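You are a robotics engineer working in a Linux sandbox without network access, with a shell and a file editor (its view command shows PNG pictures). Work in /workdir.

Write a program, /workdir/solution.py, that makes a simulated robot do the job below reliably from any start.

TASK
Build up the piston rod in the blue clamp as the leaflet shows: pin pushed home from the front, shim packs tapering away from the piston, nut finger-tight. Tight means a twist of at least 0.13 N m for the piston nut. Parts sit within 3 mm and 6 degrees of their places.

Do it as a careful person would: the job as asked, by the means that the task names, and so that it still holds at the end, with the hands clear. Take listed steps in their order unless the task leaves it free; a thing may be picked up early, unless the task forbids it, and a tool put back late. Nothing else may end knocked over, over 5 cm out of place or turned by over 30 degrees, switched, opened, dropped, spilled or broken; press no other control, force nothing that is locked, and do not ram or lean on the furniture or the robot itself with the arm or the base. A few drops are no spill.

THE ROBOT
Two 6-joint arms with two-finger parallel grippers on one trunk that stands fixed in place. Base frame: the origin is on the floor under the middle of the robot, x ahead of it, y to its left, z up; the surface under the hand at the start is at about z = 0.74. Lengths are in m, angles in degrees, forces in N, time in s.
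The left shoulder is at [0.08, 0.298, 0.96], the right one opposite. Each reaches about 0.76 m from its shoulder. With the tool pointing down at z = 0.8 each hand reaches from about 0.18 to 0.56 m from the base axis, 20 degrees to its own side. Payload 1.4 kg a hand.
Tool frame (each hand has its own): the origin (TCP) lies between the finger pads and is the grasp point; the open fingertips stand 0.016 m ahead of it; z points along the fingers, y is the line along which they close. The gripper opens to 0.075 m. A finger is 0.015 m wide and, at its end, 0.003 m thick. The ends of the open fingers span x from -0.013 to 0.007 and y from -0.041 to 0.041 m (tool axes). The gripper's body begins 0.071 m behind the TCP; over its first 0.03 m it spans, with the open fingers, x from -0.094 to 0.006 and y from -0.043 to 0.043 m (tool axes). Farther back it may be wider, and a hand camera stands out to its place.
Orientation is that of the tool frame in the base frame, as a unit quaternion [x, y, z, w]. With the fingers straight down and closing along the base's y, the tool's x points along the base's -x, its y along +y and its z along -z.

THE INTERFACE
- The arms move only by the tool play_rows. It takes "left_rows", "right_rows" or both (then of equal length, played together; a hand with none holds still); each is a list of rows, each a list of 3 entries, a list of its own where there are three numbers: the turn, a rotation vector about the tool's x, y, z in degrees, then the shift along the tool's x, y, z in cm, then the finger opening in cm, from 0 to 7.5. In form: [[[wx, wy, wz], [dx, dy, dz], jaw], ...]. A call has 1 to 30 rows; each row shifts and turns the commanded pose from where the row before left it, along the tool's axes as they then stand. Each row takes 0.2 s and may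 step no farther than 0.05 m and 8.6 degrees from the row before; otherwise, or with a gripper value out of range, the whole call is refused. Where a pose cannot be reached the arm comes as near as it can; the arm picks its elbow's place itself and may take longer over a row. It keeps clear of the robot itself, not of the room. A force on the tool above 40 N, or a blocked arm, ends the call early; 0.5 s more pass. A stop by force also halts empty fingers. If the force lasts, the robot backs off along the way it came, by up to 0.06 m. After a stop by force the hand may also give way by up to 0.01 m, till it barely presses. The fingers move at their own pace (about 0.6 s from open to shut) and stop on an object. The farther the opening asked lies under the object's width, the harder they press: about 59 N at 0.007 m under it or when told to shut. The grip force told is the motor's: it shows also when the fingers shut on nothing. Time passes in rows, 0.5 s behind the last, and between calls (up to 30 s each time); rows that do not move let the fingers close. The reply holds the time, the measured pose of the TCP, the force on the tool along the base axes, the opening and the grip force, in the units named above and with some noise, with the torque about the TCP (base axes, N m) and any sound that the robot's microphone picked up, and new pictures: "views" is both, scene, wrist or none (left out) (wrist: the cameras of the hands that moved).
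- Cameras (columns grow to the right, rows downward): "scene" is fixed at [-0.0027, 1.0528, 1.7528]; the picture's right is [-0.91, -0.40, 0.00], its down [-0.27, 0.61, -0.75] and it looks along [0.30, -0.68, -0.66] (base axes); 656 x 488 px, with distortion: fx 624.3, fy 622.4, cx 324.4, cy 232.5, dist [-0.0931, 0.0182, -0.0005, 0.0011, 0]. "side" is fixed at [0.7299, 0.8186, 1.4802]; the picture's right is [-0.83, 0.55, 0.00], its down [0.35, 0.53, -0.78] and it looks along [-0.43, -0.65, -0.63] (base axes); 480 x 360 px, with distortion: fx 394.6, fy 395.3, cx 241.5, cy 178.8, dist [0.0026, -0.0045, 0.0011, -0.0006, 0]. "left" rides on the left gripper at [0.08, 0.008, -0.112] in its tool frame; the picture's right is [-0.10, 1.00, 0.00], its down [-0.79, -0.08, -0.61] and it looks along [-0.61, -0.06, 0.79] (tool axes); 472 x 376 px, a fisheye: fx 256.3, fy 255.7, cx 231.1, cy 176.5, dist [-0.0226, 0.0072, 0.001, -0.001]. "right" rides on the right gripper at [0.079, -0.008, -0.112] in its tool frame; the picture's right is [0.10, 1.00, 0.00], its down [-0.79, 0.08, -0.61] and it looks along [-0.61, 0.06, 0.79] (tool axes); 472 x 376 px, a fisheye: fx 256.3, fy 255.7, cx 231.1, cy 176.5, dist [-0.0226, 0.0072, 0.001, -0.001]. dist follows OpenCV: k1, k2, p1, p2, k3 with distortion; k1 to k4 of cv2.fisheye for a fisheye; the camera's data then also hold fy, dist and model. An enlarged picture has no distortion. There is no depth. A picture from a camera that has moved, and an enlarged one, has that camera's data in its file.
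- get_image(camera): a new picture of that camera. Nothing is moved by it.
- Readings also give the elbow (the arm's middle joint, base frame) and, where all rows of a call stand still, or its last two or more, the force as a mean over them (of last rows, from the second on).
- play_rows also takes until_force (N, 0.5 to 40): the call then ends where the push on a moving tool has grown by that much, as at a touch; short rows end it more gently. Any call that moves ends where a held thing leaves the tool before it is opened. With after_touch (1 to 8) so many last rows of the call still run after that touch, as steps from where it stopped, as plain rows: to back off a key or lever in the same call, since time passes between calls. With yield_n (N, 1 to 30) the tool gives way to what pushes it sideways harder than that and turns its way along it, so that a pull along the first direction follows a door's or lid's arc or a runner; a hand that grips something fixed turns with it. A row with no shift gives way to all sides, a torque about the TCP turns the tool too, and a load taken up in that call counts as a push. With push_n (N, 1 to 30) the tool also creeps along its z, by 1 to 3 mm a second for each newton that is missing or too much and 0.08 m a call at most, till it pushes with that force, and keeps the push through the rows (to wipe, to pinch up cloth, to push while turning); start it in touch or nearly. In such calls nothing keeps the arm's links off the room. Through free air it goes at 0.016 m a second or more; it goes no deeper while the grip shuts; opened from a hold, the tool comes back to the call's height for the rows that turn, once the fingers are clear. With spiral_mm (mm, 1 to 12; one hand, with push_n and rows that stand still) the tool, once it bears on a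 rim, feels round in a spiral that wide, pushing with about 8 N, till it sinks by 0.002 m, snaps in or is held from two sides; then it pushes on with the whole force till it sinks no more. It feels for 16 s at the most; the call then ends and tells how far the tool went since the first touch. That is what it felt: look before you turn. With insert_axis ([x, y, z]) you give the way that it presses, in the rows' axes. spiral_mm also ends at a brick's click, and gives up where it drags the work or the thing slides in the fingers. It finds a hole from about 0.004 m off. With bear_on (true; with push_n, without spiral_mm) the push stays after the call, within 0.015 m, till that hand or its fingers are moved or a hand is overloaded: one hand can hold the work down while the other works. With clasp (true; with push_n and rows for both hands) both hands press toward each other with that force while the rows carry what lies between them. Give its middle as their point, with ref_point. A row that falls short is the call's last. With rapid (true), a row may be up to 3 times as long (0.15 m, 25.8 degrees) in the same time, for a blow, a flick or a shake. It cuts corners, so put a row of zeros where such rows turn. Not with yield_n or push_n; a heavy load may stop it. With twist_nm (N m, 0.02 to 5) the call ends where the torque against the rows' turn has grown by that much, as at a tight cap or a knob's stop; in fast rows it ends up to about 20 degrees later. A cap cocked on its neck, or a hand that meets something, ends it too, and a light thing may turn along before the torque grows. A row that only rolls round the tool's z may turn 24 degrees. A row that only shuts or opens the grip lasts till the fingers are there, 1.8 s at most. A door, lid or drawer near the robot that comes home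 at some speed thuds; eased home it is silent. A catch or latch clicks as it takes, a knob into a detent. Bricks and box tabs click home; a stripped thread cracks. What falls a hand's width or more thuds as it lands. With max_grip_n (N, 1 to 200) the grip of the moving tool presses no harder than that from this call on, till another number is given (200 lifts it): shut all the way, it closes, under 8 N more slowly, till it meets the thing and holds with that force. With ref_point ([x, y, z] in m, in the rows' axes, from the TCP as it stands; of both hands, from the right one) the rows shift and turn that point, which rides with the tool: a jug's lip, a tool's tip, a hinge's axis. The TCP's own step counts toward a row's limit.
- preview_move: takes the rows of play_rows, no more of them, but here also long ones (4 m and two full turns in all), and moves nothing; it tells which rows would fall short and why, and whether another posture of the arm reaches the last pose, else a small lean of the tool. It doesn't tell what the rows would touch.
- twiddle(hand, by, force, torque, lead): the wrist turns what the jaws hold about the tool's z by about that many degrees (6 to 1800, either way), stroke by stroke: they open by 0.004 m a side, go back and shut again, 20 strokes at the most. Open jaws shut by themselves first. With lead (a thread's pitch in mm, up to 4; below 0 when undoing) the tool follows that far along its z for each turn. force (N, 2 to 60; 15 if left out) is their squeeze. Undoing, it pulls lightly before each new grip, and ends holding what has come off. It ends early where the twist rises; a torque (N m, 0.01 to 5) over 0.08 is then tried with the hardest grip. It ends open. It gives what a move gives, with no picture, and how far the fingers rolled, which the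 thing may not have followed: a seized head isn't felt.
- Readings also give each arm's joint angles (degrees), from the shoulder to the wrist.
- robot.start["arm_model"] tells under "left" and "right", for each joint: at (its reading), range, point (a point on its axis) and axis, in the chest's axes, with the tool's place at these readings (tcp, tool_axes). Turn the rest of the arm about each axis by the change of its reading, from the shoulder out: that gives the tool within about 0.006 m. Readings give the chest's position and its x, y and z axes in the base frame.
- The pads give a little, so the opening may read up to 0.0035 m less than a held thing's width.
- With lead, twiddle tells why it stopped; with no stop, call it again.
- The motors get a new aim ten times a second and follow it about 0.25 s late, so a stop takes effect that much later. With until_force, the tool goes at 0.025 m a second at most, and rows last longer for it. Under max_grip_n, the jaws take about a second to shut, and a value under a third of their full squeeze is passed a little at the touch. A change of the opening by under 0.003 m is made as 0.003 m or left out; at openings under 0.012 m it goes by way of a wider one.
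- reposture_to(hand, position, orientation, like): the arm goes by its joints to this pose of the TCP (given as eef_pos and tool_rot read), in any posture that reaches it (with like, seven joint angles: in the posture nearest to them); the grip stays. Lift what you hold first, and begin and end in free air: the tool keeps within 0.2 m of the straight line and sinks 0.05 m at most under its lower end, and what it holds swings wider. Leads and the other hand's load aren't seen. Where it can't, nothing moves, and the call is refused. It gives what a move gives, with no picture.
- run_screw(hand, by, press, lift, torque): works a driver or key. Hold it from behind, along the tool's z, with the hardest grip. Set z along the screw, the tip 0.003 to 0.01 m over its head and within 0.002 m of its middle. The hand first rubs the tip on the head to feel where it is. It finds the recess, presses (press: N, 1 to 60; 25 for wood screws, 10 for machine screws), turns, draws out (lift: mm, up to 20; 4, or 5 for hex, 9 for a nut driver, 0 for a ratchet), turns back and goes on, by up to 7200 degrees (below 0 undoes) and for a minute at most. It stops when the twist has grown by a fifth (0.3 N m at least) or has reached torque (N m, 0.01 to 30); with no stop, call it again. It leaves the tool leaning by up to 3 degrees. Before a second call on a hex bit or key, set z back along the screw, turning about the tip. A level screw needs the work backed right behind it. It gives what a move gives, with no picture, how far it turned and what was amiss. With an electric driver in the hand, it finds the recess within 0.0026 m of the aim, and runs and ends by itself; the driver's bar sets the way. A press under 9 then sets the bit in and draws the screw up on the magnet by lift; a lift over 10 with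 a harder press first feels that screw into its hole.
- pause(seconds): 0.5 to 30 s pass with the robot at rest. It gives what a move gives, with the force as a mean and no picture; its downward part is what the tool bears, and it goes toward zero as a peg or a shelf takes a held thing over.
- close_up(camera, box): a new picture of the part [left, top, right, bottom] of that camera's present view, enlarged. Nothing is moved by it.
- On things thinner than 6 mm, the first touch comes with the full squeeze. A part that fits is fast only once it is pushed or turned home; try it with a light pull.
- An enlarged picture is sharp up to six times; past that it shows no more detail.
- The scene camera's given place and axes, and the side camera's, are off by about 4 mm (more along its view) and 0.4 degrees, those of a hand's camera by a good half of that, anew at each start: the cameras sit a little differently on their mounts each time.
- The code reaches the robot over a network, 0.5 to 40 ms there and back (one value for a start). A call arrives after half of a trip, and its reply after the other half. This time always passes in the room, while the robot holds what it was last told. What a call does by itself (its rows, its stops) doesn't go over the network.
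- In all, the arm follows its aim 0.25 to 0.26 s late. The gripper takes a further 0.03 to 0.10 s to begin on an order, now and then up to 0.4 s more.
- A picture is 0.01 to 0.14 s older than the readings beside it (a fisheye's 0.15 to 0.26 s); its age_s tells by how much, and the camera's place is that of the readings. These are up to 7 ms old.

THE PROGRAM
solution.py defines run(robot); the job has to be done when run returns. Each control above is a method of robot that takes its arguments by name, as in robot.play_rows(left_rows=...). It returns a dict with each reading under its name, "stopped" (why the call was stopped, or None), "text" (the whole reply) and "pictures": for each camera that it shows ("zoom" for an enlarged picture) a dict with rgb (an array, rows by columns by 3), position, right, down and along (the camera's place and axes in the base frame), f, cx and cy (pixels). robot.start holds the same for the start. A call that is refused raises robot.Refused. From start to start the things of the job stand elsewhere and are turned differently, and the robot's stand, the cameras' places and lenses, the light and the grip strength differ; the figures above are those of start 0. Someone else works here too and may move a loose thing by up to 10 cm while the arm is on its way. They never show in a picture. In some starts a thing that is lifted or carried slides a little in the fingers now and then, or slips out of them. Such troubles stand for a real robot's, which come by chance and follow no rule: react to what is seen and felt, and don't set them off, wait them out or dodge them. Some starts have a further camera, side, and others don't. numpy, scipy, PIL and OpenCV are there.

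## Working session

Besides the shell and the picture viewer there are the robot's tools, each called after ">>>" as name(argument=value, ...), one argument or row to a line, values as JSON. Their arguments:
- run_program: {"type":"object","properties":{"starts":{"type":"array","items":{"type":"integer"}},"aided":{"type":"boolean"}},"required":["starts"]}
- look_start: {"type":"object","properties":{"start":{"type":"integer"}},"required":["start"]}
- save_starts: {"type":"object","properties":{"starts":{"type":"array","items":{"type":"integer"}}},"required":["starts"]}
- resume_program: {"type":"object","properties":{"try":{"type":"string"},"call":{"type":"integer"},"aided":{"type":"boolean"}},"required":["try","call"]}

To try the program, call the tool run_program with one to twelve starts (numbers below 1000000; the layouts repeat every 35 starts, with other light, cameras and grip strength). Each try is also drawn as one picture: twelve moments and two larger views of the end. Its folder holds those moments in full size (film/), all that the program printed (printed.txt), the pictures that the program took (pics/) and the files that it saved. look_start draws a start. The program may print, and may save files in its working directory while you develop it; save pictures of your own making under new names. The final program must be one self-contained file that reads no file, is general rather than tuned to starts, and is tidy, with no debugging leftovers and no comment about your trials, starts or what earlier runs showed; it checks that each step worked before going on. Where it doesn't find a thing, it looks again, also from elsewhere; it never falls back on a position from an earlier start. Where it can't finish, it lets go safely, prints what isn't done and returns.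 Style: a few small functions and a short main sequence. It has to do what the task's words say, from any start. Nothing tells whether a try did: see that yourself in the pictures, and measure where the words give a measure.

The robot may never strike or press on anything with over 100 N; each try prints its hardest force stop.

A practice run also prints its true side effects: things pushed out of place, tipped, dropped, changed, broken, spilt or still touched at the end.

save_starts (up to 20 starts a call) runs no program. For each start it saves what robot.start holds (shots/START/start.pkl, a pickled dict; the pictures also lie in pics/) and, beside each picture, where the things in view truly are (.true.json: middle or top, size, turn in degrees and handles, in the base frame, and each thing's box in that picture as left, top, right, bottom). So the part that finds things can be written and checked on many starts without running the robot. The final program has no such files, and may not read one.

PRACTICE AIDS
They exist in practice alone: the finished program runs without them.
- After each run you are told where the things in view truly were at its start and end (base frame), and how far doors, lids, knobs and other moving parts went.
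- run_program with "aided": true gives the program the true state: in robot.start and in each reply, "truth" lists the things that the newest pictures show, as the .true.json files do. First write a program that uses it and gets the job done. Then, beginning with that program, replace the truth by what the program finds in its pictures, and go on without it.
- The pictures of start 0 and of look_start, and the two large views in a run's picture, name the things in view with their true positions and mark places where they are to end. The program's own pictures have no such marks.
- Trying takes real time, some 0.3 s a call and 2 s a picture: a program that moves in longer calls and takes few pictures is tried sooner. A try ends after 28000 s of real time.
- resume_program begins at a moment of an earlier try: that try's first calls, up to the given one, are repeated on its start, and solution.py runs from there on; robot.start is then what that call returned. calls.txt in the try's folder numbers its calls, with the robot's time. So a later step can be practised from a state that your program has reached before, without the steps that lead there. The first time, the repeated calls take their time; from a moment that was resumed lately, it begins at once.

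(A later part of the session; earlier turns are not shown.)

```bash
cd /workdir; cat dev/src/e_parts.py dev/src/f_find.py
```

```text
# ------------------------------------------------------------------- parts

PEG, SOFT = TABLE + 0.022, 8


class Part:
    """A thing to be fitted. Sizes are given in mm; pose is where it was last seen, and astray tells that it may
    have fallen. It goes along way, by depth from its first touch, to its home, which is reckoned from the rod's
    tip or from the clamp. It can rest with its axis at the given tilts."""

    ringed, on_rod, spins, all_spins, rolls, symmetries = True, True, (0,), (0,), (0,), None
    leans, way, axis, sunk = (45, 40, 50, 35, 52, 30, 56, 25, 20), -UP, UP, 0.006
    floors = (TABLE + 0.003, PEG - 0.004, TABLE + BLOCK[2])

    def __init__(self, name, diameter, height, bore, colour, rest=TABLE, squeeze=25, pieces=None, rims=None, under=None):
        self.name, self.colour, self.rest, self.squeeze = name, colour, rest, squeeze
        self.pose, self.astray, self.on_stand, self.recess = None, False, rest > TABLE, 0
        self.radius, self.width, self.height = diameter / 2000, diameter / 1000, height / 1000
        self.pieces = pieces or [puck(diameter, 0, height)]
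        self.rims = rims or [(diameter, height - 0.6), (diameter - 1.2, height), (bore, height)]
        self.sided, self.under = bool(under), under or [(d, height - z) for d, z in self.rims]
        self.face = np.array([d for d, z in self.rims if z > height - 0.3]) / 2000
        self.crown, self.core = UP * self.height, UP * min(self.height / 2, 0.0125)
        self.middle = self.bulk = self.crown / 2
        self.tilts = (0, 20, 45, 70, 90) + (110, 135, 160, 180) * self.sided

    def shape(self, eye):
        return np.vstack([silhouette(self.pieces, eye), near_arcs(self.rims if eye[2] > 0 else self.under, eye)])

    def resting(self, eye):
        return self.shape(eye)

    def fitted(self, eye):
        outline = self.shape(eye)
        return outline[outline[:, 2] > self.recess - 0.0002]

    def squeezed(self, width):
        """Its shape between the fingers."""
        squash = np.tile([1, min(1, (width + 0.0006) / self.width) if self.squeeze <= SOFT else 1, 1], 2)
        return lambda eye: self.shape(eye / squash[:3]) * squash

    def off_colour(self, view, pose):
        return unlikeness(view.colours(pose(circle(self.crown, self.face.mean())[:, :3])).mean(0), self.colour)

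    def corners(self, pose=None):
        return (pose or self.pose)(np.vstack(self.pieces))

    def laid(self, spot, R):
        """Its pose when it rests, turned by R, with its middle over a spot."""
        return Pose(level(spot - R @ self.middle, spot[2] - self.corners(Pose(R=R))[:, 2].min()), R)

    def righted(self, pose):
        """The same placement, told the right way up if both sides are alike."""
        return pose @ Pose(self.crown, turn(EX * 180)) if self.ringed and not self.sided and pose.R[2, 2] < 0 else pose

    @property
    def span(self):
        return norm(self.corners(Pose(-self.bulk)), axis=1).max()

    @property
    def erect(self):
        return abs(elevation(self.pose.R @ self.axis)) > 60

    @property
    def ready(self):
        """Whether it lies so that it can go straight to its place."""
        return elevation(self.pose.R[:, 2]) > 82

    @property
    def thin(self):
        """Whether the fingertips have to touch what it lies on."""
        return not self.on_stand and self.height < 0.0075 and self.erect

    @property
    def hold(self):
        """The point that is taken between the pads."""
        core = self.pose(self.core)
        return level(core, max(core[2], self.corners()[:, 2].min() + (0.003 if self.on_stand else 0.0095)))

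    def headings(self, outward):
        """The headings at which the fingers close across it."""
        return outward + np.arange(-130, 131, 10) if self.erect else bearing(self.pose.R @ self.axis) + np.array([0, 180])

    def awkwardness(self, axis, outward):
        """How much is left to do when it is set down with its axis so."""
        if not self.sided:
            return 90 - abs(elevation(axis))
        return min(90 - elevation(axis), 40 + abs(elevation(axis)) + angle_gap(bearing(-axis), outward) / 8)

    def stages(self, tool, held):
        """The stretches of its way, each from an edge on which it may catch, as far as the hand can go along."""
        c, s, hold = -tool.R[2, 2], -tool.R[2, 0], held.inv(GRASP)[2]
        room = min((0.0815 - 0.005 * s) / c, 0.096 * s + 0.0815 * c - 0.004) - 0.009 + hold
        end = min(self.depth - max(0.0115 - hold, 0.003), room)
        return [(0, 0.008), (TIP - SHOULDER, end)] if end > TIP - SHOULDER else [(0, end)]

    def solid(self):
        corners = self.corners()
        middle = (corners.min(0) + corners.max(0)) / 2
        return Solid(Pose(middle), corners[:, 2].max(), norm((corners - middle)[:, :2], axis=1).max())

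    def stand(self):
        """What it is kept on."""
        return [Solid(self.pose, PEG + 0.005, 0.008)]


class Spring(Part):
    spins = all_spins = range(0, 360, 30)
    rolls = (0, 90)
    turns = np.linspace(-2.35, 2.35, 140)
    path = np.c_[9.76 * np.cos(2 * np.pi * turns), 9.76 * np.sin(2 * np.pi * turns),
                 np.interp(turns, [-2.35, -1.47, 1.47, 2.35], [1.3, 2.85, 27.15, 28.7])] / 1000

    def shape(self, eye):
        return wire(self.path, 0.00174, eye)


class Nut(Part):
    spins, all_spins = range(-20, 31, 10), range(0, 60, 10)
    home, depth, seat = Pose(UP * -0.005), 0.005, Pose(UP * -0.012)

    def __init__(self):
        super().__init__("nut", 19.6, 9, (), (160, 140, 72), pieces=[puck(19.6, 0, 9, 0.9, 6)], rims=[(17, 9), (10, 9)])
        self.width = 0.017

    def shape(self, eye):
        if eye[2] < self.middle[2]:
            return self.shape(eye * [1, 1, -1] + self.crown) * [1, 1, -1, 1, 1, -1] + np.r_[self.crown, 0, 0, 0]
        corners = circle(np.zeros(3), 0.001, 6)[:, :2]
        flanks = prism(9.8 * corners, 0.00085, 0.00815, eye, 9)
        flanks = flanks[(flanks[:, 2] < 0.008) | (flanks[:, :2] @ eye[:2] > 0)]
        return np.vstack([flanks, polygon(8.83 * corners, 0.009, 8), polygon(6.08 * corners, 0.009, 5)])

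    def headings(self, outward):
        return bearing(self.pose.R[:, 0]) + np.arange(-150, 151, 60) if self.erect else super().headings(outward)

    def stages(self, tool, held):
        return [(0, self.depth)]


class Rod(Part):
    ringed, on_rod, spins, symmetries, sunk = False, False, (-6, -3, 0, 3, 6), (0, 180), 0.02
    home, depth, ready, thin = Pose(UP * (BLOCK[2] - POCKET_DEPTH)), POCKET_DEPTH, True, False
    shape = staticmethod(eye_shape)

    def __init__(self):
        pieces = [turned(*[(20 if z < 40 else 14, z) for z in range(0, 205, 12)], sides=8)]
        super().__init__("rod", 14, 204, 0, (175, 185, 202), TABLE + 0.01, squeeze=200, pieces=pieces)
        self.middle, self.bulk, self.core = UP * 0.025, UP * 0.02, UP * 0.066
        self.tilts, self.rolls, self.floors = (90,), (0, 90), (TABLE + 0.005,)

    @property
    def leans(self):
        return (57, 55, 60) if self.erect else (-33, -30, -27)

    def resting(self, eye):
        return stand_shape(eye) if self.on_stand else eye_shape(eye, 0.13)

    def fitted(self, eye):
        outline = eye_shape(eye)
        return outline[outline[:, 2] > POCKET_DEPTH + 0.001]

    def off_colour(self, view, pose):
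        return 0

    def awkwardness(self, axis, outward):
        return 3 * abs(elevation(axis)) + abs(angle_gap(bearing(axis), outward) - 95) / 4

    def stages(self, tool, held):
        return [(0, self.depth + 0.001)]

    def stand(self):
        return []


class Pin(Part):
    ringed, on_rod, spins, all_spins, symmetries = False, False, (-6, -3, 0, 3, 6), range(-180, 180, 8), (0,)
    leans, way, axis = (38, 42, 22, 19, 17), EX, EX
    home, depth, socket = Pose([-BLOCK[0], 0, PIN_HEIGHT]), PIN_LENGTH, Pose([0.009, 0.1, -0.022])
    shape = staticmethod(pin_shape)

    def __init__(self):
        super().__init__("pin", 22, 22, 0, (175, 55, 55), TABLE + 0.032, squeeze=200, pieces=PIN, rims=[(1, 22), (16, 22)])
        self.crown, self.middle, self.core = np.array([-0.015, 0, 0.009]), EX * 0.005, np.array([-0.023, 0, 0.003])
        self.bulk, self.tilts, self.floors = EX * -0.015, (5, 25, -20, -90), self.floors[:2]

    @property
    def ready(self):
        return abs(elevation(self.pose.R[:, 0])) < 15

    def fitted(self, eye):
        outline = pin_shape(eye)
        return outline[outline[:, 0] < 0]

    def awkwardness(self, axis, outward):
        return 2 * abs(elevation(axis)) + angle_gap(bearing(axis), outward) / 4

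    def stages(self, tool, held):
        return [(0, min(self.depth + 0.001, 0.081 - (tool.R @ [-0.096, 0, -0.0815])[0]))]

    def stand(self):
        return [Solid(self.pose @ Pose([0.009, 0.05, 0]), TABLE + 0.011, half=(0.05, 0.1)),
                Solid(self.pose @ self.socket, TABLE + 0.028, half=(0.015, 0.017)),
                Solid(self.pose @ Pose(EX * 0.005), TABLE + 0.026, half=(0.022, 0.012))]


def shims(name, diameter, colour):
    return Part(name, diameter, 2, (), colour, PEG, pieces=[puck(diameter, 0, 1.75, 0)], rims=[(diameter, 1.75), (9.9, 1.75)])


def rings():
    """What goes on the rod, in the leaflet's order."""
    black, blue, silver = (46, 49, 54), (50, 82, 175), (175, 185, 202)
    return [Part("bump washer", 38, 3, 15.9, black, PEG),
            Part("bump rubber", 36, 30, (), (205, 178, 118), squeeze=SOFT,
                 rims=[(36, 11.4), (31.3, 12), (23, 30), (15.8, 30)], under=[(34.8, 0), (15.8, 0)],
                 pieces=[puck(36, 0, 11.9), turned((31.3, 12), (24.1, 29.4), (22.9, 30))]),
            Part("end cover", 46, 12, 15.9, (178, 64, 64), under=[(41.8, 0), (15.9, 0)],
                 pieces=[turned((41.8, 0), (43, 0.6), (46, 11.4), (44.8, 12))]),
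            Part("seal head", 40, 22, (), silver, rims=[(28.6, 22), (38.8, 22), (40, 11.45), (40.7, 8.1)],
                 under=[(15.9, 0), (38.8, 0), (40, 11.45), (40.7, 8.1)], pieces=[puck(40, 0, 22), puck(40.7, 8.1, 11.4, 0.1)]),
            Part("rod seal", 26, 9, 16.5, (90, 125, 116), squeeze=SOFT),
            Part("seal keeper", 32, 3, 15.9, (182, 110, 67), PEG),
            Spring("spring", 23, 30, 16, (70, 95, 155), squeeze=15),
            Part("spring collar", 28, 9, 15.9, (222, 225, 230)),
            Part("stop plate", 30, 4, 11.3, (160, 146, 86), PEG),
            shims("small blue shims", 23, blue),
            shims("large blue shims", 35, blue),
            Part("piston", 40, 14, (), (90, 94, 102), rims=[(11.5, 14), (38.8, 14), (40.3, 3.1), (40.3, 11.1)]),
            shims("large silver shims", 35, silver),
            shims("medium silver shims", 28, silver),
            shims("small silver shims", 21, silver),
            Part("nut washer", 19, 4, 11, black, PEG)]


def stacked(parts):
    """Gives the rings their homes. The seal sits in a recess, and the stop plate on the rod's shoulder."""
    top = SEAT
    for part in parts:
        part.recess = 0.004 * (part.name == "rod seal")
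        top = SHOULDER if part.name == "stop plate" else top - part.recess
        part.home, part.depth, top = Pose(UP * (top - TIP)), TIP - top, top + part.height
    return parts


# ----------------------------------------------------------------- finding

TILE, CELL = 0.16, 0.0012


def overhead(view, z):
    """A view laid flat on a level plane: the points, their colours and whether they are seen."""
    points = lattice(level(view.target - TILE, z), level(view.target + TILE, z), CELL)
    points = points.reshape(int(np.sqrt(len(points))), -1, 3)
    pixels = view.project(points)
    return points, sample(view.soft, pixels), cv2.erode(sample(view.clear, pixels), np.ones((15, 15))) > 0


def peaks(score, least):
    return (score == cv2.dilate(score, np.ones((21, 21)))) & (score > least)


def likely_spots(view, part):
    """The spots in a view that look like the top of a part that lies as it was laid out, with their likelihoods."""
    points, soft, seen = overhead(view, part.rest + part.crown[2])
    slant, (y, x) = slants(soft, 0.6), np.mgrid[-21:22, -21:22] * CELL + 1e-9
    r = np.hypot(x, y)
    rims = sum(np.exp(-((r - radius) / CELL) ** 2) for radius in part.face)
    face = abs(r - part.face.mean()) < np.ptp(part.face) * 0.4
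    if part.ringed:
        edges = sum(cv2.filter2D(slant[..., k], -1, rims * way / r ** 2 / rims.sum()) for k, way in enumerate((x * x - y * y, 2 * x * y)))
    else:
        around = abs(r - 0.023) < 0.002
        edges = 0.8 - cv2.filter2D(1.0 * (unlikeness(soft ** 2 - 4, part.colour) < 2), -1, around / around.sum())
    score = edges - 0.12 * unlikeness(cv2.filter2D(soft ** 2 - 4, -1, face / face.sum()), part.colour) - 9.0 * ~seen
    best = peaks(score, 0.25)
    return [(likelihood, level(spot, part.rest), view) for likelihood, spot in zip(score[best], points[best])]


def sightings_of(views, part, plate):
    """Tries a part's outline at the likeliest spots beside the clamp's plate. Gives rows of score, part and pose."""
    tried, doubt = [], 0.002 + 0.5 * norm(part.crown[:2])
    for likelihood, spot, view in sorted((spot for view in views for spot in likely_spots(view, part)), key=lambda row: -row[0]):
        if (len(tried) < 9 and sum(norm(spot - other) < 0.03 for other in tried) < 2
                and plate.distance(level(spot, TABLE)[None]) > 0.005):
            tried.append(spot)
            pose, share = locate(view, part.resting, Pose(spot), [0.7, 0.7, 8, doubt, doubt, 0.003], part.all_spins)
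            stayed = bool(part.pose) and norm(pose.p - part.pose.p) < 0.012
            yield share + 0.5 * likelihood - 0.1 * part.off_colour(view, pose) + 0.1 * stayed, part, pose


def find_parts(views, parts, plate):
    """The poses of those parts that the views show lying as they were laid out."""
    sightings = sorted((row for part in parts for row in sightings_of(views, part, plate)), key=lambda row: -row[0])
    pegged, places, best = [pose.p for _, part, pose in sightings if part.rest == PEG][:12], [], {}
    for score, part, pose in sightings:
        if part.rest == PEG and len(pegged) > 6:
            score -= 0.3 * (norm(pose.p - np.median(pegged, 0)) > 0.2)
        place = next((k for k, p in enumerate(places) if norm((pose.p - p)[:2]) < 0.025), len(places))
        places += [pose.p] * (place == len(places))
        best.setdefault((parts.index(part), place), (score, Pose(level(pose.p, part.rest), pose.R)))
        #~ DEBUG.append((part.name,score,pose))
    gains = np.zeros((len(parts), len(places)))
    for cell, (score, _) in best.items():
        gains[cell] = max(score - 0.75, 0)
    return {parts[i]: best[i, k][1] for i, k in zip(*linear_sum_assignment(-gains)) if gains[i, k] > 0}


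def odd_spots(view, earlier, part):
    """The spots where something of a part's colour stands out, above all if an earlier view does not show it.
    Gives rows of weight, spot and the place that it was seen from."""
    (points, now, seen), (_, then, _) = overhead(view, TABLE + 0.01), overhead(earlier, TABLE + 0.01)
    then, play = then * np.median((now / then)[seen], 0), np.ones((7, 7))
    plain = cv2.medianBlur((now * 15).astype(np.uint8), 51) / 15
    odd, new = (np.clip(norm(now - usual, axis=2) - 0.3, 0, 1)
                for usual in (plain, np.clip(now, cv2.erode(then, play), cv2.dilate(then, play))))
    alike = np.exp(-(unlikeness(now ** 2 - 4, part.colour) / 3) ** 2)
    score = cv2.GaussianBlur(odd * (0.1 + new) * alike * seen, (0, 0), max(part.radius, 0.012) / CELL / 1.5)
    best = peaks(score, 0.02)
    return [(weight, spot, view.pose.p) for weight, spot in zip(score[best], points[best])]


def crossing(views, points):
    """Where the lines of sight to these points, one for each view, come together."""
    rays = [unit(point - view.pose.p) for view, point in zip(views, points)]
    across = [np.eye(3) - 0.98 * np.outer(ray, ray) for ray in rays]
    return np.linalg.solve(sum(across), sum(a @ point for a, point in zip(across, points)))


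def recognise(views, part, spot, eye):
    """How a part rests, in any way, near the line from eye through spot. Gives a score and the pose."""
    def placed(R, floor):
        height = part.laid(UP * floor, R)(part.bulk)[2]
        return Pose(spot + (eye - spot) * (height - spot[2]) / (eye[2] - spot[2]) - R @ part.bulk, R)

    found, step = [], min(15, 0.25 / min(part.span, 0.085))
    for view, tilt, spin, half in itertools.product(views, part.tilts, part.rolls, (0, 180)):
        headings, sway = (np.arange(half, half + 180, step), 10) if tilt % 180 else ([half], 1)
        tries = [placed(turn(UP * heading) @ turn(EY * tilt) @ turn(part.axis * spin), floor)
                 for heading in headings for floor in part.floors]
        pose = fit(view, part.resting, search(view, part.resting, tries, 0.015), [sway, sway, 10] + [0.008] * 3, 9)[0]
        pose, share = locate(view, part.resting, pose, [sway / 2, sway / 2, 5] + [0.002] * 3, part.all_spins if part.ringed else (0,))
        fits = [(pose, share) if other is view or share < 0.4 else locate(other, part.resting, pose, [1] * 3 + [0.005] * 3) for other in views]
        score = np.mean([share for _, share in fits]) - 0.07 * part.off_colour(view, pose) + 0.04 * (sway == 1)
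        middle = crossing(views, [pose(part.bulk) for pose, _ in fits])
        pose += middle - pose(part.bulk)
        found.append((score, part.righted(pose + UP * max(TABLE - part.corners(pose)[:, 2].min(), 0))))
        #~ DEBUG.append((tilt,spin,half,np.round([s for _,s in fits],2),found[-1]))
    return max(found, key=lambda row: row[0], default=(0, None))
```

```bash
cd /workdir; cat dev/src/g_bench.py dev/src/h_take.py
```

```text
# ------------------------------------------------------------------- bench

class Bench:
    """What is known of the table: the clamp, the loose parts and what is built up."""

    def __init__(self, robot):
        self.arms = [Arm(robot, "left", 1), Arm(robot, "right", -1)]
        self.rod, self.pin, self.nut = Rod(), Pin(), Nut()
        self.loose = [self.rod, self.pin, *stacked(rings()), self.nut]
        self.clamp, self.stack = rough_clamp(robot.start["pictures"]), []
        self.stands, self.marks, self.first_views = {}, {}, {}

    @property
    def plate(self):
        return Solid(self.clamp, TABLE + 0.017, half=(0.05, 0.07))

    def surroundings(self, but=None):
        """The solids beside the work. The leaflet behind it counts as a wall."""
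        wall = max([self.clamp.p[0] + 0.18] + [part.pose.p[0] + 0.045 for part in self.loose[:1] if part.pose])
        parts = [part.solid() for part in self.loose if part.pose and part is not but]
        return [self.plate, Solid(Pose([wall + 1, 0, 0]), 1.05, half=(1, 1))] + sum(self.stands.values(), parts)

    def solids(self, but=None):
        return self.surroundings(but) + self.stack + [Solid(self.clamp, TABLE + BLOCK[2], half=BLOCK[:2])]

    def travel(self, arm, goal):
        for other in self.arms:
            if other is not arm:
                other.park(self.solids())
        arm.travel(goal, self.solids(arm.part))

    def park(self):
        for arm in self.arms:
            arm.park(self.solids())

    def tiles(self, shift):
        """Pictures from above of all the table."""
        for arm, rows in zip(self.arms, ((0.52, 0.3, 0.08), (-0.1, -0.32))):
            arm.jaw = OPEN
            for target in [np.array([x, y, TABLE]) + shift for k, y in enumerate(rows) for x in (0.31, 0.5, 0.68)[::(-1) ** k]]:
                for q in itertools.islice(viewpoints(arm, target), 4):
                    try:
                        arm.travel(arm.pose_at(q), [UNKNOWN] + self.stack[:1])
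                    except Trouble:
                        continue
                    #~ TAG[0]='tile'
                    view = arm.look(target, TILE, True)
                    view.hide(self.clamp(turned((46, 60), (40, 237), sides=8)) if self.stack else [])
                    view.target = target
                    self.first_views.setdefault(tuple(target), view)
                    yield view
                    break
            arm.park([UNKNOWN] + self.stack[:1])

    def close_looks(self, point, half):
        """Enlarged pictures of a point from near by, each from another direction."""
        sights, solids = [], self.solids()
        for distance, lean, aside, arm in itertools.product((0.24, 0.32, 0.42), (35, 20, 5, -10), (0, 25, -25, 50, -50, 75, -75), self.arms):
            R = attitude(bearing(point - arm.root) + aside, lean)
            gaze = R @ GAZE
            tool, ray = Pose(point - distance * gaze - R @ arm.mount.p, R), point - np.outer(np.arange(0.06, distance, 0.01), gaze)
            if (all(gaze @ other < 0.88 for other in sights) and all(solid.distance(ray).min() > 0.015 for solid in solids if solid.top < 1)
                    and merit(arm, [tool], solids, OPEN, 0.015) > 0):
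                sights.append(gaze)
                arm.jaw = OPEN
                self.travel(arm, tool)
                #~ TAG[0]='near';log('  look',arm.name,distance,lean,aside)
                yield arm.look(point, half, True)

    def seek(self, part, views):
        """The pose of a part that may have fallen anywhere, or None."""
        spots = sorted((row for view in views for row in odd_spots(view, self.first_views[tuple(view.target)], part)),
                       key=lambda row: -row[0])
        if part.pose and part is not self.rod:
            spots.insert(1, (0, part.pose(part.bulk), part.pose.p + UP))
        others = [other.pose(other.bulk) for other in self.loose if other.pose and other is not part]
        best, tried, part.on_stand = (0.55, None), [], False
        for weight, spot, eye in spots:
            if best[0] < 0.72 and len(tried) < 6 and all(norm((spot - other)[:2]) > 0.016 for other in tried + others):
                tried.append(spot)
                looks = list(itertools.islice(self.close_looks(spot, min(0.04 + part.span, 0.1)), 2))
                score, pose = recognise(looks, part, spot, eye)
                #~ log(' seek w %.2f'%weight,spot,len(looks),'score %.2f'%score,pose and (pose(part.middle),'tilt %.0f'%(90-elevation(pose.R@part.axis))),now())
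                if score > best[0] and all(norm((pose(part.bulk) - other)[:2]) > 0.006 for other in others):
                    best = score, pose
        return best[1]

    def survey(self):
        """Finds the loose parts, looking again from elsewhere while some are missing."""
        self.park()
        views, first, sought = [], self.loose[0], [part for part in self.loose if part is not self.rod and not part.astray]
        for shift in ([0, 0, 0], [-0.07, 0.09, 0]):
            views += self.tiles(shift)
            found = find_parts(views, sought, self.plate)
            #~ log('survey',now(),'missing',[p.name for p in sought if p not in found],{p.name:(P.p.round(3).tolist()) for p,P in found.items() if p.pose and norm(p.pose.p-P.p)>.008})
            for part in sought:
                part.pose = found.get(part)
            self.note_stands()
            if first.astray or not (first.pose or first is self.rod):
                first.pose, first.astray = self.seek(first, views), True
                self.park()
            if first is self.rod and not (first.astray and first.pose) and self.pin.pose:
                first.pose, first.on_stand, first.astray = self.pin.pose @ self.pin.socket, True, False
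            if all(part.pose for part in (self.loose if first is self.rod else [first])):
                break

    def note_stands(self):
        self.stands.update({part: part.stand() for part in self.loose if part.pose and part.on_stand})
        pegs = [stand[0].pose.p[:2] for stand in self.stands.values() if stand and stand[0].top > PEG]
        if len(pegs) > 2:
            middle, size, angle = cv2.minAreaRect(np.float32(pegs))
            self.stands["board"] = [Solid(Pose(level(middle, 0), turn(UP * angle)), TABLE + 0.01, half=np.array(size) / 2 + 0.03)]

    def free_spot(self, arms, part):
        """A roomy place on the table, handy for some arms, at which to set a part down."""
        spots = lattice([0.3, -0.4, TABLE], [0.5, 0.55, TABLE], 0.02)
        room = np.min([solid.distance(spots) for solid in self.solids(part)], 0)
        effort = np.max([abs(norm((spots - arm.root)[:, :2], axis=1) - 0.36) for arm in arms], 0)
        return spots[np.argmax(np.minimum(room, 0.08 + part.height / 2) - 0.3 * effort - 0.06 * norm(spots - part.pose.p, axis=1))]

    def mark(self, arm, part):
        """Where this arm last found what a part's home is reckoned from."""
        return self.marks.get((arm, part.on_rod), self.clamp @ self.rod.home @ Pose(UP * TIP) if part.on_rod else self.clamp)

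    def landmark(self, arm, part, doubt):
        """The same, as the arm's camera sees it now."""
        guess = self.mark(arm, part)
        point, half, shape = ((UP * -0.026, 0.032, tip_shape(TIP - max(part.depth, 0.012))) if part.on_rod
                              else ([-0.011, 0, 0.045], 0.06, clamp_shape))
        #~ TAG[0]=part.name.replace(' ','')+'_mark'
        view = arm.look(guess(point), half, True)
        pose, share = locate(view, shape, guess, [0.7, 0.7, 1, doubt, doubt, 0.002])
        #~ log(' mark',fmt(guess.inv@pose),round(share,2))
        if share < 0.45:
            return guess
        self.marks[arm, part.on_rod] = Pose(pose.p, self.clamp.R)
        return pose

    def note_fitted(self, part):
        home, top = self.clamp @ self.rod.home, TABLE + self.rod.home.p[2] + TIP
        self.stack.append(Solid(home, top, 0.007) if part is self.rod else
                          Solid(home @ Pose(EX * -0.037), TABLE + 0.057, half=(0.015, 0.011)) if part is self.pin else
                          Solid(home, top - part.depth + part.height, part.radius))
        self.loose.remove(part)


# ------------------------------------------------------------------ taking

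SIGHT = np.linspace([0.08, 0, -0.112], GRASP, 16)[1:-3]
LEANS = (-35, -25, -15, 0, 15, 30, 45, 52, 57)


def opening(part):
    return min(OPEN, 2 * part.radius + (0.012 if part.astray else 0.018))


def merit(arm, tools, solids, jaw, least=0.005):
    """How well the hand can stand in all these poses: the room it has, less for a twisted wrist."""
    postures = [arm.posture(tool) for tool in tools]
    if not all(reachable(q, 2.5) for q in postures):
        return -np.inf
    room = min(arm.clearance(q, solids, jaw, SIGHT) for q in postures)
    return min(room, 0.02) + 0.02 - 1.5e-4 * abs(postures[0][4:]).max() if room > least else -np.inf


def obstacles(bench, part):
    """The solids round a part, without the one that it lies on."""
    hold = part.hold
    return [solid for solid in bench.solids(part)
            if solid.top > hold[2] + 0.012 or solid.distance(level(hold, 0)[None]) > -0.002]


def grips(bench, arm, part, lean, least=0.005):
    """The hand's poses for taking a part at a lean, with their merits."""
    hold, solids = part.hold, obstacles(bench, part)
    tools = [hand_at(hold, heading, lean) for heading in part.headings(bearing(hold - arm.root))]
    rated = [(merit(arm, [tool, tool + UP * 0.04], solids, opening(part), least), tool) for tool in tools]
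    return [pair for pair in rated if pair[0] > 0 and not (part.thin and lean < 0)]


def plan_fit(bench, part):
    """The arm, and its poses for taking a part and for holding it at the start of its way in; or None."""
    best, around, stops = (0, None), bench.surroundings(part), [part.way * -0.02, part.way * min(part.depth, 0.09)]
    for (rank, lean), arm in itertools.product(enumerate(part.leans if part.ready else ()), bench.arms):
        if best[0] > 0.08 - 0.003 * rank:
            break
        goal, takes = bench.mark(arm, part) @ part.home + part.way * -part.depth, grips(bench, arm, part, lean)
        if part.on_rod:
            target = goal.p + UP * (part.hold - part.pose.p)[2]
            pairs = [(take, hand_at(target, bearing(target - arm.root) + aside, lean))
                     for take in sorted(takes, key=lambda take: take[0])[-1:] for aside in range(-60, 61, 15)]
        else:
            pairs = [(take, goal @ Pose(R=turn(UP * spin)) @ part.pose.inv @ take[1]) for take in takes for spin in part.symmetries]
        for (ease, take), put in pairs:
            score = ease + merit(arm, [put + way for way in stops], around, opening(part), 0.002) - 0.003 * rank
            if score > best[0] and elevation(put.R[:, 0]) < 0:
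                best = score, (arm, take, put)
    return best[1]


def moves(bench, part, arm, fitter):
    """The ways in which an arm can set a part down for the arm that is to fit it: rows of score, arm and its two poses."""
    spot = bench.free_spot([arm, fitter], part)
    outward, axis, solids = bearing(spot - fitter.root), part.pose.R @ part.axis, bench.solids(part)
    puts = [hand_at(spot + UP * 0.012, heading, lean) for heading in range(-180, 180, 15) for lean in LEANS]
    puts = [(merit(arm, [put, put + UP * 0.04], solids, opening(part)), put) for put in puts]
    takes = [take for lean in LEANS for take in grips(bench, arm, part, lean, -0.002)]
    return [(1000 * (a + b) - part.awkwardness(put.R @ take.R.T @ axis, outward), arm, take, Pose(spot, put.R))
            for a, take in takes for b, put in puts if b > 0]


def plan_move(bench, part):
    """The arm, and its poses for taking a part and for setting it down where it is easier to fit; or None."""
    plans, pose = [], part.pose
    for arms in itertools.product(bench.arms, repeat=2):
        for score, arm, take, put in sorted(moves(bench, part, *arms), key=lambda move: move[0])[-1:]:
            landing = part.laid(put.p, put.R @ take.R.T @ pose.R)
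            part.pose = toppled(part, landing)
            plans.append((bool(plan_fit(bench, part)), score, (arm, take, landing @ pose.inv @ take)))
            part.pose = pose
    return max(plans, key=lambda plan: plan[:2])[2] if plans else None


def toppled(part, pose):
    """How a part comes to rest on the table when it is let go in a pose."""
    axis = pose.R @ part.axis
    rise = 90 * np.round(elevation(axis) / 90) if part.sided or not part.on_rod else 90 * np.sign(axis[2])
    R = turn(unit(np.cross(axis, UP) + 1e-9) * (rise - elevation(axis))) @ pose.R
    return part.righted(part.laid(level(pose(part.middle), TABLE), R))


def sight(arm, part, doubt):
    """Looks whether a part lies where it is thought to, and notes its exact pose."""
    #~ TAG[0]=part.name.replace(' ','')+'_sight'
    view = arm.look(part.pose(part.middle), max(part.radius, 0.02) + 3 * doubt + 0.003)
    spread = [5, 5, 8] + [doubt] * 3 if part.astray else [0.7, 0.7, 8, doubt, doubt, min(doubt, 0.003)]
    pose, share = locate(view, part.resting, part.pose, spread, part.spins)
    #~ log(' sight',fmt(part.pose.inv@pose),round(share,2),'col %.1f'%part.off_colour(view,pose))
    seen = share - 0.04 * part.off_colour(view, pose) > 0.5
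    if seen:
        part.pose = pose
    return seen


def take(bench, arm, part, tool):
    """Takes a part and lifts it, with the hand leaning and heading about as in tool."""
    def over_part():
        turns = (part.headings(heading) - heading + 180) % 360 - 180
        aside = min(turns, key=abs)
        R = turn(UP * aside * (abs(aside) < 35)) @ tool.R
        return Pose(part.hold - R @ GRASP, R)

    heading, arm.jaw = bearing(tool.R[:, 1]) - 90, opening(part)
    if len(part.spins) == 1 and part.ready:
        part.pose = part.pose @ Pose(R=turn(UP * (heading - bearing(part.pose.R[:, 0]))))
    back = level(tool.R[:, 2], 0) * -0.035 if part is bench.rod and part.erect else UP * 0.04
    bench.travel(arm, tool + back)
    if not sight(arm, part, 0.006):
        raise Trouble("it is no longer where it was")
    arm.settle(over_part() + back / 3, 0.002)
    for trim in UP * [[0], [-0.002], [0.002]]:
        arm.settle(over_part() + trim, 0.001)
        sight(arm, part, 0.0012)
        arm.settle(over_part() + trim, 0.0007)
        if part.thin:
            arm.slide(over_part() + UP * -0.014, -UP, 0.010, press=0.007)
        arm.grip(0, part.squeeze)
        #~ show(arm,' grip',over_part())
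        if -0.001 < part.width - arm.width < (0.007 if part.squeeze <= SOFT else 0.003):
            break
        arm.grip(opening(part))
    else:
        part.astray = True
        arm.move(arm.tool + back)
        raise Trouble("the grip missed it")
    held = arm.tool.inv @ part.pose
    arm.part, arm.held = part, held + EY * -held(part.core)[1]
    arm.glide(arm.tool + UP * part.sunk, 0.005)
    arm.shift(UP * 0.03)


def set_down(bench, arm, tool):
    """Lowers what is held to where it lies when the hand is at tool, and lets go."""
    part = arm.part
    bench.travel(arm, tool + UP * 0.04)
    arm.settle(tool + UP * (part.sunk + 0.004), 0.001)
    arm.slide(tool + UP * -0.004, -UP, 0.004, (0.003, 0.005) * part.on_stand)
    #~ show(arm,' down',tool)
    arm.release(opening(part))
    arm.shift(UP * 0.04) if part is not bench.rod else arm.back_off()


def plan_drag(bench, part):
    """The arm, its pose on its side with the shut fingertips on top of a part, and the way to pull."""
    middle, solids = level(part.pose(part.bulk), part.corners()[:, 2].max() + 0.003), obstacles(bench, part)
    for beyond, lean, arm, roll, aside in itertools.product((0.7, 0, -0.6), (50, 56, 62, 67), bench.arms, (90, -90), (0, 30, -30)):
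        out = unit(level(middle - arm.root, 0))
        R, way = attitude(bearing(out), lean) @ turn(UP * roll), turn(UP * aside) @ out * -0.07
        tool = Pose(middle + out * beyond * part.radius - R @ [0.001, 0, 0.016], R)
        track = level(middle, TABLE) + np.outer([0.5, 1], way)
        if (merit(arm, [tool, tool + UP * 0.04, tool + way], solids, 0.001) > 0
                and all(solid.distance(track).min() > part.radius + 0.003 for solid in solids)):
            return arm, tool, way
    raise Trouble("it lies out of reach")


def drag(bench, part):
    """Draws a part nearer that cannot be taken where it lies."""
    arm, tool, way = plan_drag(bench, part)
    #~ log(' drag',arm.name,arm.posture(tool).round(),tool.p,way)
    arm.jaw, before = 0, part.pose.p
    bench.travel(arm, tool + UP * 0.04)
    if not sight(arm, part, 0.006):
        raise Trouble("it is no longer where it was")
    tool += part.pose.p - before
    arm.settle(tool + UP * 0.006, 0.0015)
    arm.slide(tool + UP * -0.01, -UP, 0.015, press=0.013)
    #~ show(arm,' pressed',tool)
    start = arm.tool.p
    arm.shift(way, pace=0.006)
    #~ show(arm,' dragged',tool+way)
    part.pose, part.astray = part.pose + level(arm.tool.p - start, 0), True
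    arm.shift(UP * 0.05)


def fetch(bench, part):
    """Takes a part so that it can be fitted, moving it elsewhere first where that is needed.
    Gives the arm and its pose at the start of the part's way in."""
    for _ in range(5):
        direct = plan_fit(bench, part)
        plan = direct or plan_move(bench, part)
        if not plan:
            drag(bench, part)
            continue
        arm, tool, put = plan
        #~ log(' plan' if direct else ' move',arm.name,'lean %.0f %.0f'%(-elevation(tool.R[:,0]),-elevation(put.R[:,0])),arm.posture(tool).round(),arm.posture(put).round(),tool.p,put.p)
        take(bench, arm, part, tool)
        if direct:
            return arm, put
        landing = put @ arm.held
        part.on_stand, part.astray = False, True
        part.pose = part.laid(level(landing(part.middle), TABLE), landing.R)
        set_down(bench, arm, part.pose @ arm.held.inv)
        part.pose = toppled(part, part.pose)
    raise Trouble("it could not be brought to hand")


def look_in_hand(arm):
    """Notes how the part sits in the hand now, since it may have slid; a long one may have slid far."""
    def beside_pads(eye):
        outline = part.squeezed(arm.width)(eye)
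        x, y, z = (held(outline[:, :3]) - GRASP).T
        return outline[(abs(y) < arm.width / 2 - 0.0002) | (np.hypot(x, z) > 0.025)]

    part, found = arm.part, []
    for held in [arm.held @ Pose(UP * -slid) for slid in np.arange(0, part.height / 2, 0.016)]:
        #~ TAG[0]=part.name.replace(' ','')+'_hand'
        view = arm.look((arm.tool @ held)(part.middle), max(part.radius, 0.015, min(part.height, 0.044) / 2) + 0.008)
        pose, share = locate(view, beside_pads, arm.tool @ held, [1.5, 1.5, 3, 0.0012, 0.0012, 0.0012])
        if share < 0.75:
            wide = locate(view, beside_pads, arm.tool @ held, [3, 3, 3, 0.004, 0.004, 0.004], range(-20, 21, 5), held.R[1])
            #~ log(' narrow',fmt(held.inv@arm.tool.inv@pose),round(share,2),'wide',fmt(held.inv@arm.tool.inv@wide[0]),round(wide[1],2))
            pose, share = wide if wide[1] > share + 0.12 else (pose, share)
        #~ log(' in hand',fmt(arm.held.inv@arm.tool.inv@pose),round(share,2))
        found.append((share, arm.tool.inv @ pose))
        if share > 0.6:
            break
    share, held = max(found, key=lambda row: row[0])
    if share < 0.4:
        raise Trouble("it sits askew in the fingers")
    arm.held = held


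def let_go(bench):
    """Puts whatever is held back where it was taken from."""
    for arm in bench.arms:
        if arm.part:
            set_down(bench, arm, arm.part.pose @ arm.held.inv)
```

```bash
cd /workdir; cat dev/src/i_fit.py dev/src/j_nut.py dev/src/k_main.py; cat dev/z5.py; cat dev/y0.py
```

```text
# ----------------------------------------------------------------- fitting

ATTEMPTS = 10


def enter(arm, mouth, way):
    """Moves what is held along a way that begins at an edge, feeling about if it catches there.
    mouth is the hand's pose at that edge. Tells whether it got to the end."""
    axis = unit(way)
    if not arm.settle(mouth + axis * -0.007, 0.001):
        return False
    arm.glide(mouth + axis * -0.0015, 0.003)
    #~ show(arm,' hover',mouth)
    left = arm.slide(mouth + way, axis, 0.006 + 0.006 * abs(axis[0]), (0.003, 0.004, 0.0055))
    #~ show(arm,' slid left %.1f'%(left*1e3),mouth)
    return left < 0.002 + 0.1 * norm(way)


def line_up(bench, arm, doubt):
    """Looks at the part in the hand and at where it goes. Gives the hand's pose for their first touch."""
    part = arm.part
    look_in_hand(arm)
    goal = bench.landmark(arm, part, doubt) @ part.home @ Pose(part.way * -part.depth)
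    if part.on_rod:
        goal = Pose(goal.p, turn(UP * bearing((arm.tool @ arm.held).R[:, 0])))
    return goal @ arm.held.inv


def insert(bench, arm):
    """Brings the part in the hand as far along its way as the hand can go."""
    part = arm.part
    way = bench.clamp.R @ part.way
    for _ in range(4):
        arm.settle(line_up(bench, arm, 0.004) + way * -0.010, 0.0015)
        mouth = line_up(bench, arm, 0.002)
        if all(enter(arm, mouth + way * start, way * (end - start)) for start, end in part.stages(mouth, arm.held)):
            return
        arm.glide(arm.tool + way * ((mouth.p - arm.tool.p) @ way - 0.015), 0.01)
    raise Trouble("it caught on its way in")


def shortfall(bench, arm, part, expected=(0,)):
    """How far a part is seen to stand short of its home; infinite if it is not seen there."""
    home = (bench.mark(arm, part) if part.on_rod else bench.landmark(arm, part, 0.003)) @ part.home
    spread = [1, 1, 3, 0.002, 0.002, 0.002] if part.on_rod else [0.5] * 3 + list(0.0004 + 0.003 * abs(part.way))
    #~ TAG[0]=part.name.replace(' ','')+'_seat'
    view = arm.look(home(part.middle - 0.03 * EX * part.way), 0.032 + 0.01 * part.way[0], True)
    pose, share = max((locate(view, part.fitted, home @ Pose(part.way * -gap), spread, part.spins) for gap in expected),
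                      key=lambda found: found[1])
    #~ log(' seat',fmt(home.inv@pose),round(share,2))
    return -home.inv(pose.p) @ part.way if share > 0.55 else np.inf


def inspect(bench, part, expected=(0,)):
    """The same from a better place, and the arm that looked."""
    point = (bench.mark(None, part) @ part.home)(part.middle - 0.03 * EX * part.way)
    for lean, arm, aside in itertools.product((45, 35, 55), sorted(bench.arms, key=lambda arm: norm(point - arm.root)), (0, 25, -25)):
        heading, arm.jaw = bearing(point - arm.root) + aside, OPEN
        tool = hand_at(point + turn(UP * heading) @ [-0.06, 0, 0.05], heading, lean)
        if merit(arm, [tool], bench.solids(), OPEN) > 0:
            bench.travel(arm, tool)
            return shortfall(bench, arm, part, expected), arm
    return np.inf, None


def push_pin(bench, gap):
    """Pushes on the pin's knob with the tips of the shut fingers."""
    for heading, lean, arm in itertools.product((0, 30, 50, 65), (40, 30), sorted(bench.arms, key=lambda arm: norm(bench.clamp.p - arm.root))):
        home = bench.mark(arm, bench.pin) @ bench.pin.home
        axis, R = home.R[:, 0], home.R @ turn(EY * -15) @ attitude(-heading * arm.side, lean)
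        end = Pose(home(EX * -KNOB) - R @ [-0.002, 0, 0.015], R)
        start = end + axis * -(gap + 0.01)
        if merit(arm, [start, start + UP * 0.03, end], bench.surroundings() + bench.stack[:1], 0.001) > 0:
            #~ log(' push',arm.name,heading,lean,arm.posture(start).round())
            arm.jaw = 0
            bench.travel(arm, start + UP * 0.03)
            arm.settle(start, 0.001)
            left = arm.slide(end + axis * 0.002, axis, 0.018)
            #~ show(arm,' pushed left %.1f'%(left*1e3),end)
            return arm.shift(axis * -0.02 + UP * 0.03)


def pin_goes_home(bench):
    """Checks the pin and pushes it while it stands out. Tells whether it is home."""
    for _ in range(4):
        gap = inspect(bench, bench.pin, np.arange(0, 0.04, 0.009))[0]
        #~ log('pin gap %.1f'%(gap*1e3),now())
        if not 0.0012 < gap < PIN_LENGTH:
            break
        push_pin(bench, gap)
    return gap < 0.0025


def is_fitted(bench, part):
    return pin_goes_home(bench) if part is bench.pin else abs(inspect(bench, part)[0]) < 0.005


def fit_part(bench, part):
    """Takes a part to its place and lets go. Tells whether it is seen to sit there."""
    arm, put = fetch(bench, part)
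    #~ trial(bench,arm,put)
    bench.travel(arm, put + part.way * -0.016 + UP * 0.004)
    insert(bench, arm)
    arm.release(opening(part))
    part.astray = True
    seated = part is not bench.pin and abs(shortfall(bench, arm, part)) < 0.004
    arm.back_off()
    return seated or is_fitted(bench, part)


def install(bench, part):
    """Fits a part; where that fails, looks for it anew and starts over."""
    for attempt in range(ATTEMPTS):
        #~ log('==',part.name,attempt,now())
        try:
            if attempt:
                let_go(bench)
                part.astray |= attempt > 1 and part.on_rod
                bench.survey()
            if fit_part(bench, part) if part.pose else is_fitted(bench, part):
                return bench.note_fitted(part)
            why = "it does not sit right" if part.pose else "it was not found"
        except Trouble as trouble:
            why = trouble
        #~ log('TROUBLE',why,now())
    raise Trouble("%s: %s" % (part.name, why))


# --------------------------------------------------------------------- nut

PITCH, TIGHT, WIDE, SNUG = 0.00125, 0.27, 0.036, 0.014


class Spanner:
    """Turns the nut on the rod by strokes of a leaning hand about the rod's axis."""

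    def __init__(self, bench):
        self.bench, self.nut = bench, bench.nut
        for self.sweep, spare, self.lean, self.arm, aside in itertools.product(
                (120, 60), (10, 6, 3), (45, 50, 55, 60), bench.arms, (0, -4, 4)):
            tip = bench.mark(self.arm, self.nut).p
            self.middle = bearing(tip - self.arm.root) + aside
            if all(reachable(self.arm.posture(hand_at(tip, self.middle + self.sweep * side, self.lean)), spare)
                   for side in (-0.5, 0, 0.5)):
                return
        raise Trouble("the nut is out of reach")

    def approach(self, first):
        """Looks at the nut and sets the open fingers at its flats, heading at first or up to 60 degrees on.
        Gives the point between them and how far the nut stands above its seat."""
        arm, nut = self.arm, self.nut
        seat, arm.jaw = self.bench.mark(arm, nut) @ nut.seat, WIDE
        self.bench.travel(arm, hand_at(seat(UP * 0.038), first - 30, self.lean))
        #~ TAG[0]='nut_on'
        view = arm.look(seat(UP * 0.008), 0.026, True)
        pose, share = locate(view, nut.shape, seat + UP * 0.003, [1, 1, 8, 0.003, 0.003, 0.003], nut.all_spins)
        #~ log(' nut',fmt(seat.inv@pose),round(share,2),now())
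        if share < 0.45:
            raise Trouble("the nut is not seen on the rod")
        centre, heading = pose.p + UP * 0.0102, first - (first - bearing(pose.R[:, 0]) - 30) % 60
        arm.settle(hand_at(centre + UP * 0.012, heading, self.lean), 0.003)
        arm.settle(hand_at(centre, heading, self.lean), 0.0008)
        return centre, pose.p[2] - seat.p[2]

    def run_down(self):
        """Spins the nut on with a light grip till it resists."""
        arm, first, last = self.arm, self.middle + self.sweep / 2, self.middle - self.sweep / 2
        centre, height = self.approach(first)
        trim, lowest = arm.aim.p - arm.read.p, centre[2] - max(height, 0)
        for _ in range(int(2500 / self.sweep)):
            centre[2] = max(centre[2] - PITCH * self.sweep / 360, lowest)
            arm.jaw = SNUG
            stopped = arm.swing(centre + trim, self.lean, last, 15, twist_nm=0.12)
            #~ show(arm,' stroke %s %.2f'%(stopped and stopped[:60],self.twist()),hand_at(centre,last,self.lean))
            if stopped or arm.width > self.nut.width + 0.0006:
                break
            arm.jaw = WIDE
            arm.swing(centre + trim, self.lean, first)
            miss = centre - arm.tool(GRASP)
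            #~ show(arm,' back',hand_at(centre,first,self.lean))
            trim += 0.6 * miss
            if norm(miss) > 0.0025:
                arm.settle(hand_at(centre, first, self.lean), 0.0012)
        self.let_go()

    def twist(self):
        arm = self.arm
        return (arm.torque - np.cross(arm.tool.R @ GRASP, arm.force))[2]

    def tighten(self):
        """Turns the nut in small steps with a hard grip. Tells whether it is tight on its seat."""
        arm, twist = self.arm, 0
        centre, height = self.approach(self.middle + 45)
        arm.grip(0)
        trim, heading = arm.aim.p - arm.read.p, bearing(arm.tool.R[:, 2])
        end = max(heading - 50, self.middle - 50)
        while heading > end and twist < TIGHT and abs(arm.width - self.nut.width) < 0.0018:
            heading -= 4 if twist < 0.1 else 2
            arm.swing(centre + trim, self.lean, heading)
            twist = self.twist()
            #~ log('  tight h %.1f lag %.1f'%(heading,bearing(arm.tool.R[:,2])-heading),'twist %.2f'%twist,arm.torque[2],arm.force,arm.width)
        self.let_go()
        return twist >= TIGHT and height < 0.004

    def let_go(self):
        self.arm.grip(WIDE)
        self.arm.shift(UP * 0.028)


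def screw_nut_down(bench):
    spanner = Spanner(bench)
    #~ log('spanner',spanner.arm.name,spanner.sweep,spanner.lean,now())
    for _ in range(4):
        spanner.run_down()
        if spanner.tighten():
            return
    raise Trouble("the nut is not tight")


# -------------------------------------------------------------------- main

def build(bench):
    bench.arms[1].park([UNKNOWN])
    bench.clamp = measure_arms(bench.arms, bench.clamp)
    bench.survey()
    for part in list(bench.loose):
        #~ if skip(bench,part):continue
        install(bench, part)
        #~ stash(bench,part.name.replace(' ',''))
    screw_nut_down(bench)
    if not pin_goes_home(bench):
        raise Trouble("the pin is not home")


def run(robot):
    #~ robot=Spy(robot)
    bench = Bench(robot)
    for step in (build, let_go, Bench.park):
        try:
            step(bench)
        except (Trouble, robot.Refused) as trouble:
            print("Not done:", trouble, "| still loose:", ", ".join(part.name for part in bench.loose) or "nothing")
    #~ log('END',now())
NAMES={'spring':'top-out spring','piston':'banded piston','rod':'eyed piston rod','pin':'clamp pin'}
COUNT,P_DROP,P_PIN,P_ROD,P_SLIDE=5,1.,.3,0,.6
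SLIDE=[0];_rng=[None];_dropped=set()
def trial(bench,arm,put):
    part=arm.part
    if part is bench.rod and SLIDE[0]:
        put.p[2]-=SLIDE[0];arm.held=arm.held@Pose(UP*SLIDE[0]);part.core=UP*.066;log(' SLIDE',SLIDE[0]);SLIDE[0]=0
    if part in _dropped or _rng[0].uniform()>(P_ROD if part is bench.rod else P_PIN if part is bench.pin else P_DROP):_dropped.add(part);return
    _dropped.add(part)
    for other in bench.arms:
        if other is not arm:other.park(bench.solids())
    DROP[0]=_rng[0].uniform(.1,.9)
_seek=Bench.seek
def _seek2(self,part,views):
    for t in TRUTH.values():
        if t['name']==NAMES.get(part.name,part.name) or ('shim' in part.name and 'shim' in t['name'] and abs(t['size'][0]-part.width)<.0007):log(' truth',t['centre'],t['tilt'],t['foot_top_z'])
    stash(self,'seek%d'%_N[0]);return _seek(self,part,views)
Bench.seek=_seek2
_survey=Bench.survey
def _survey2(self):TRUTH.clear();_survey(self)
Bench.survey=_survey2
def build(bench):
    bench.arms[1].park([UNKNOWN])
    bench.clamp = measure_arms(bench.arms, bench.clamp)
    bench.survey();rng=_rng[0]=np.random.default_rng(int(bench.clamp.p[0]*1e6))
    rest=bench.loose[2:];far=[k for k,p in enumerate(rest) if p.pose and min(norm((p.pose.p-a.root)[:2]) for a in bench.arms)>.64];chosen=[rest[k] for k in sorted(set(list(rng.permutation(len(rest))[:COUNT-len(far)])+far))]
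    if rng.uniform()<P_SLIDE:SLIDE[0]=rng.uniform(.012,.045);bench.rod.core=UP*(.066+SLIDE[0])
    top=SEAT;last=None;low=rest[:8]
    for part in bench.loose[:2]+chosen:
        if time.time()-_T[1]>LIMIT:break
        if part.on_rod and part is not bench.nut:
            part.recess*=bool(last and last.name=='seal head')
            if part not in low:top=max(top,SHOULDER)
            top-=part.recess;part.home,part.depth=Pose(UP*(top-TIP)),TIP-top
        bench.loose.remove(part);bench.loose.insert(0,part)
        try:
            install(bench,part);log('DONE',part.name,now())
            if part.on_rod:top+=part.height;last=part
        except Exception as t:
            log('FAILED',t if isinstance(t,Trouble) else 'CRASH '+traceback.format_exc(),now());let_go(bench)
            if part is bench.rod:raise
            bench.loose.remove(part)
LIMIT=2400
ATTEMPTS=4
_install=install;_fails=[]
def install(bench,part):
    if _T[0]>3300 or len(_fails)>1 or time.time()-_T[1]>6500: raise Trouble('dev limit')
    try:_install(bench,part)
    except Trouble as t:
        log('FAILED',t,now());_fails.append(part.name);stash(bench,'fail'+part.name.replace(' ',''))
        if not part.on_rod or part is bench.nut:raise
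        part.pose=None;bench.loose.remove(part)
        for p in bench.loose:
            if p.name in('stop plate','nut'):break
            p.home=p.home+UP*-part.height;p.depth+=part.height
def screw_nut_down(bench,f=screw_nut_down):
    if _fails:raise Trouble('skipped '+str(_fails))
    f(bench)
```

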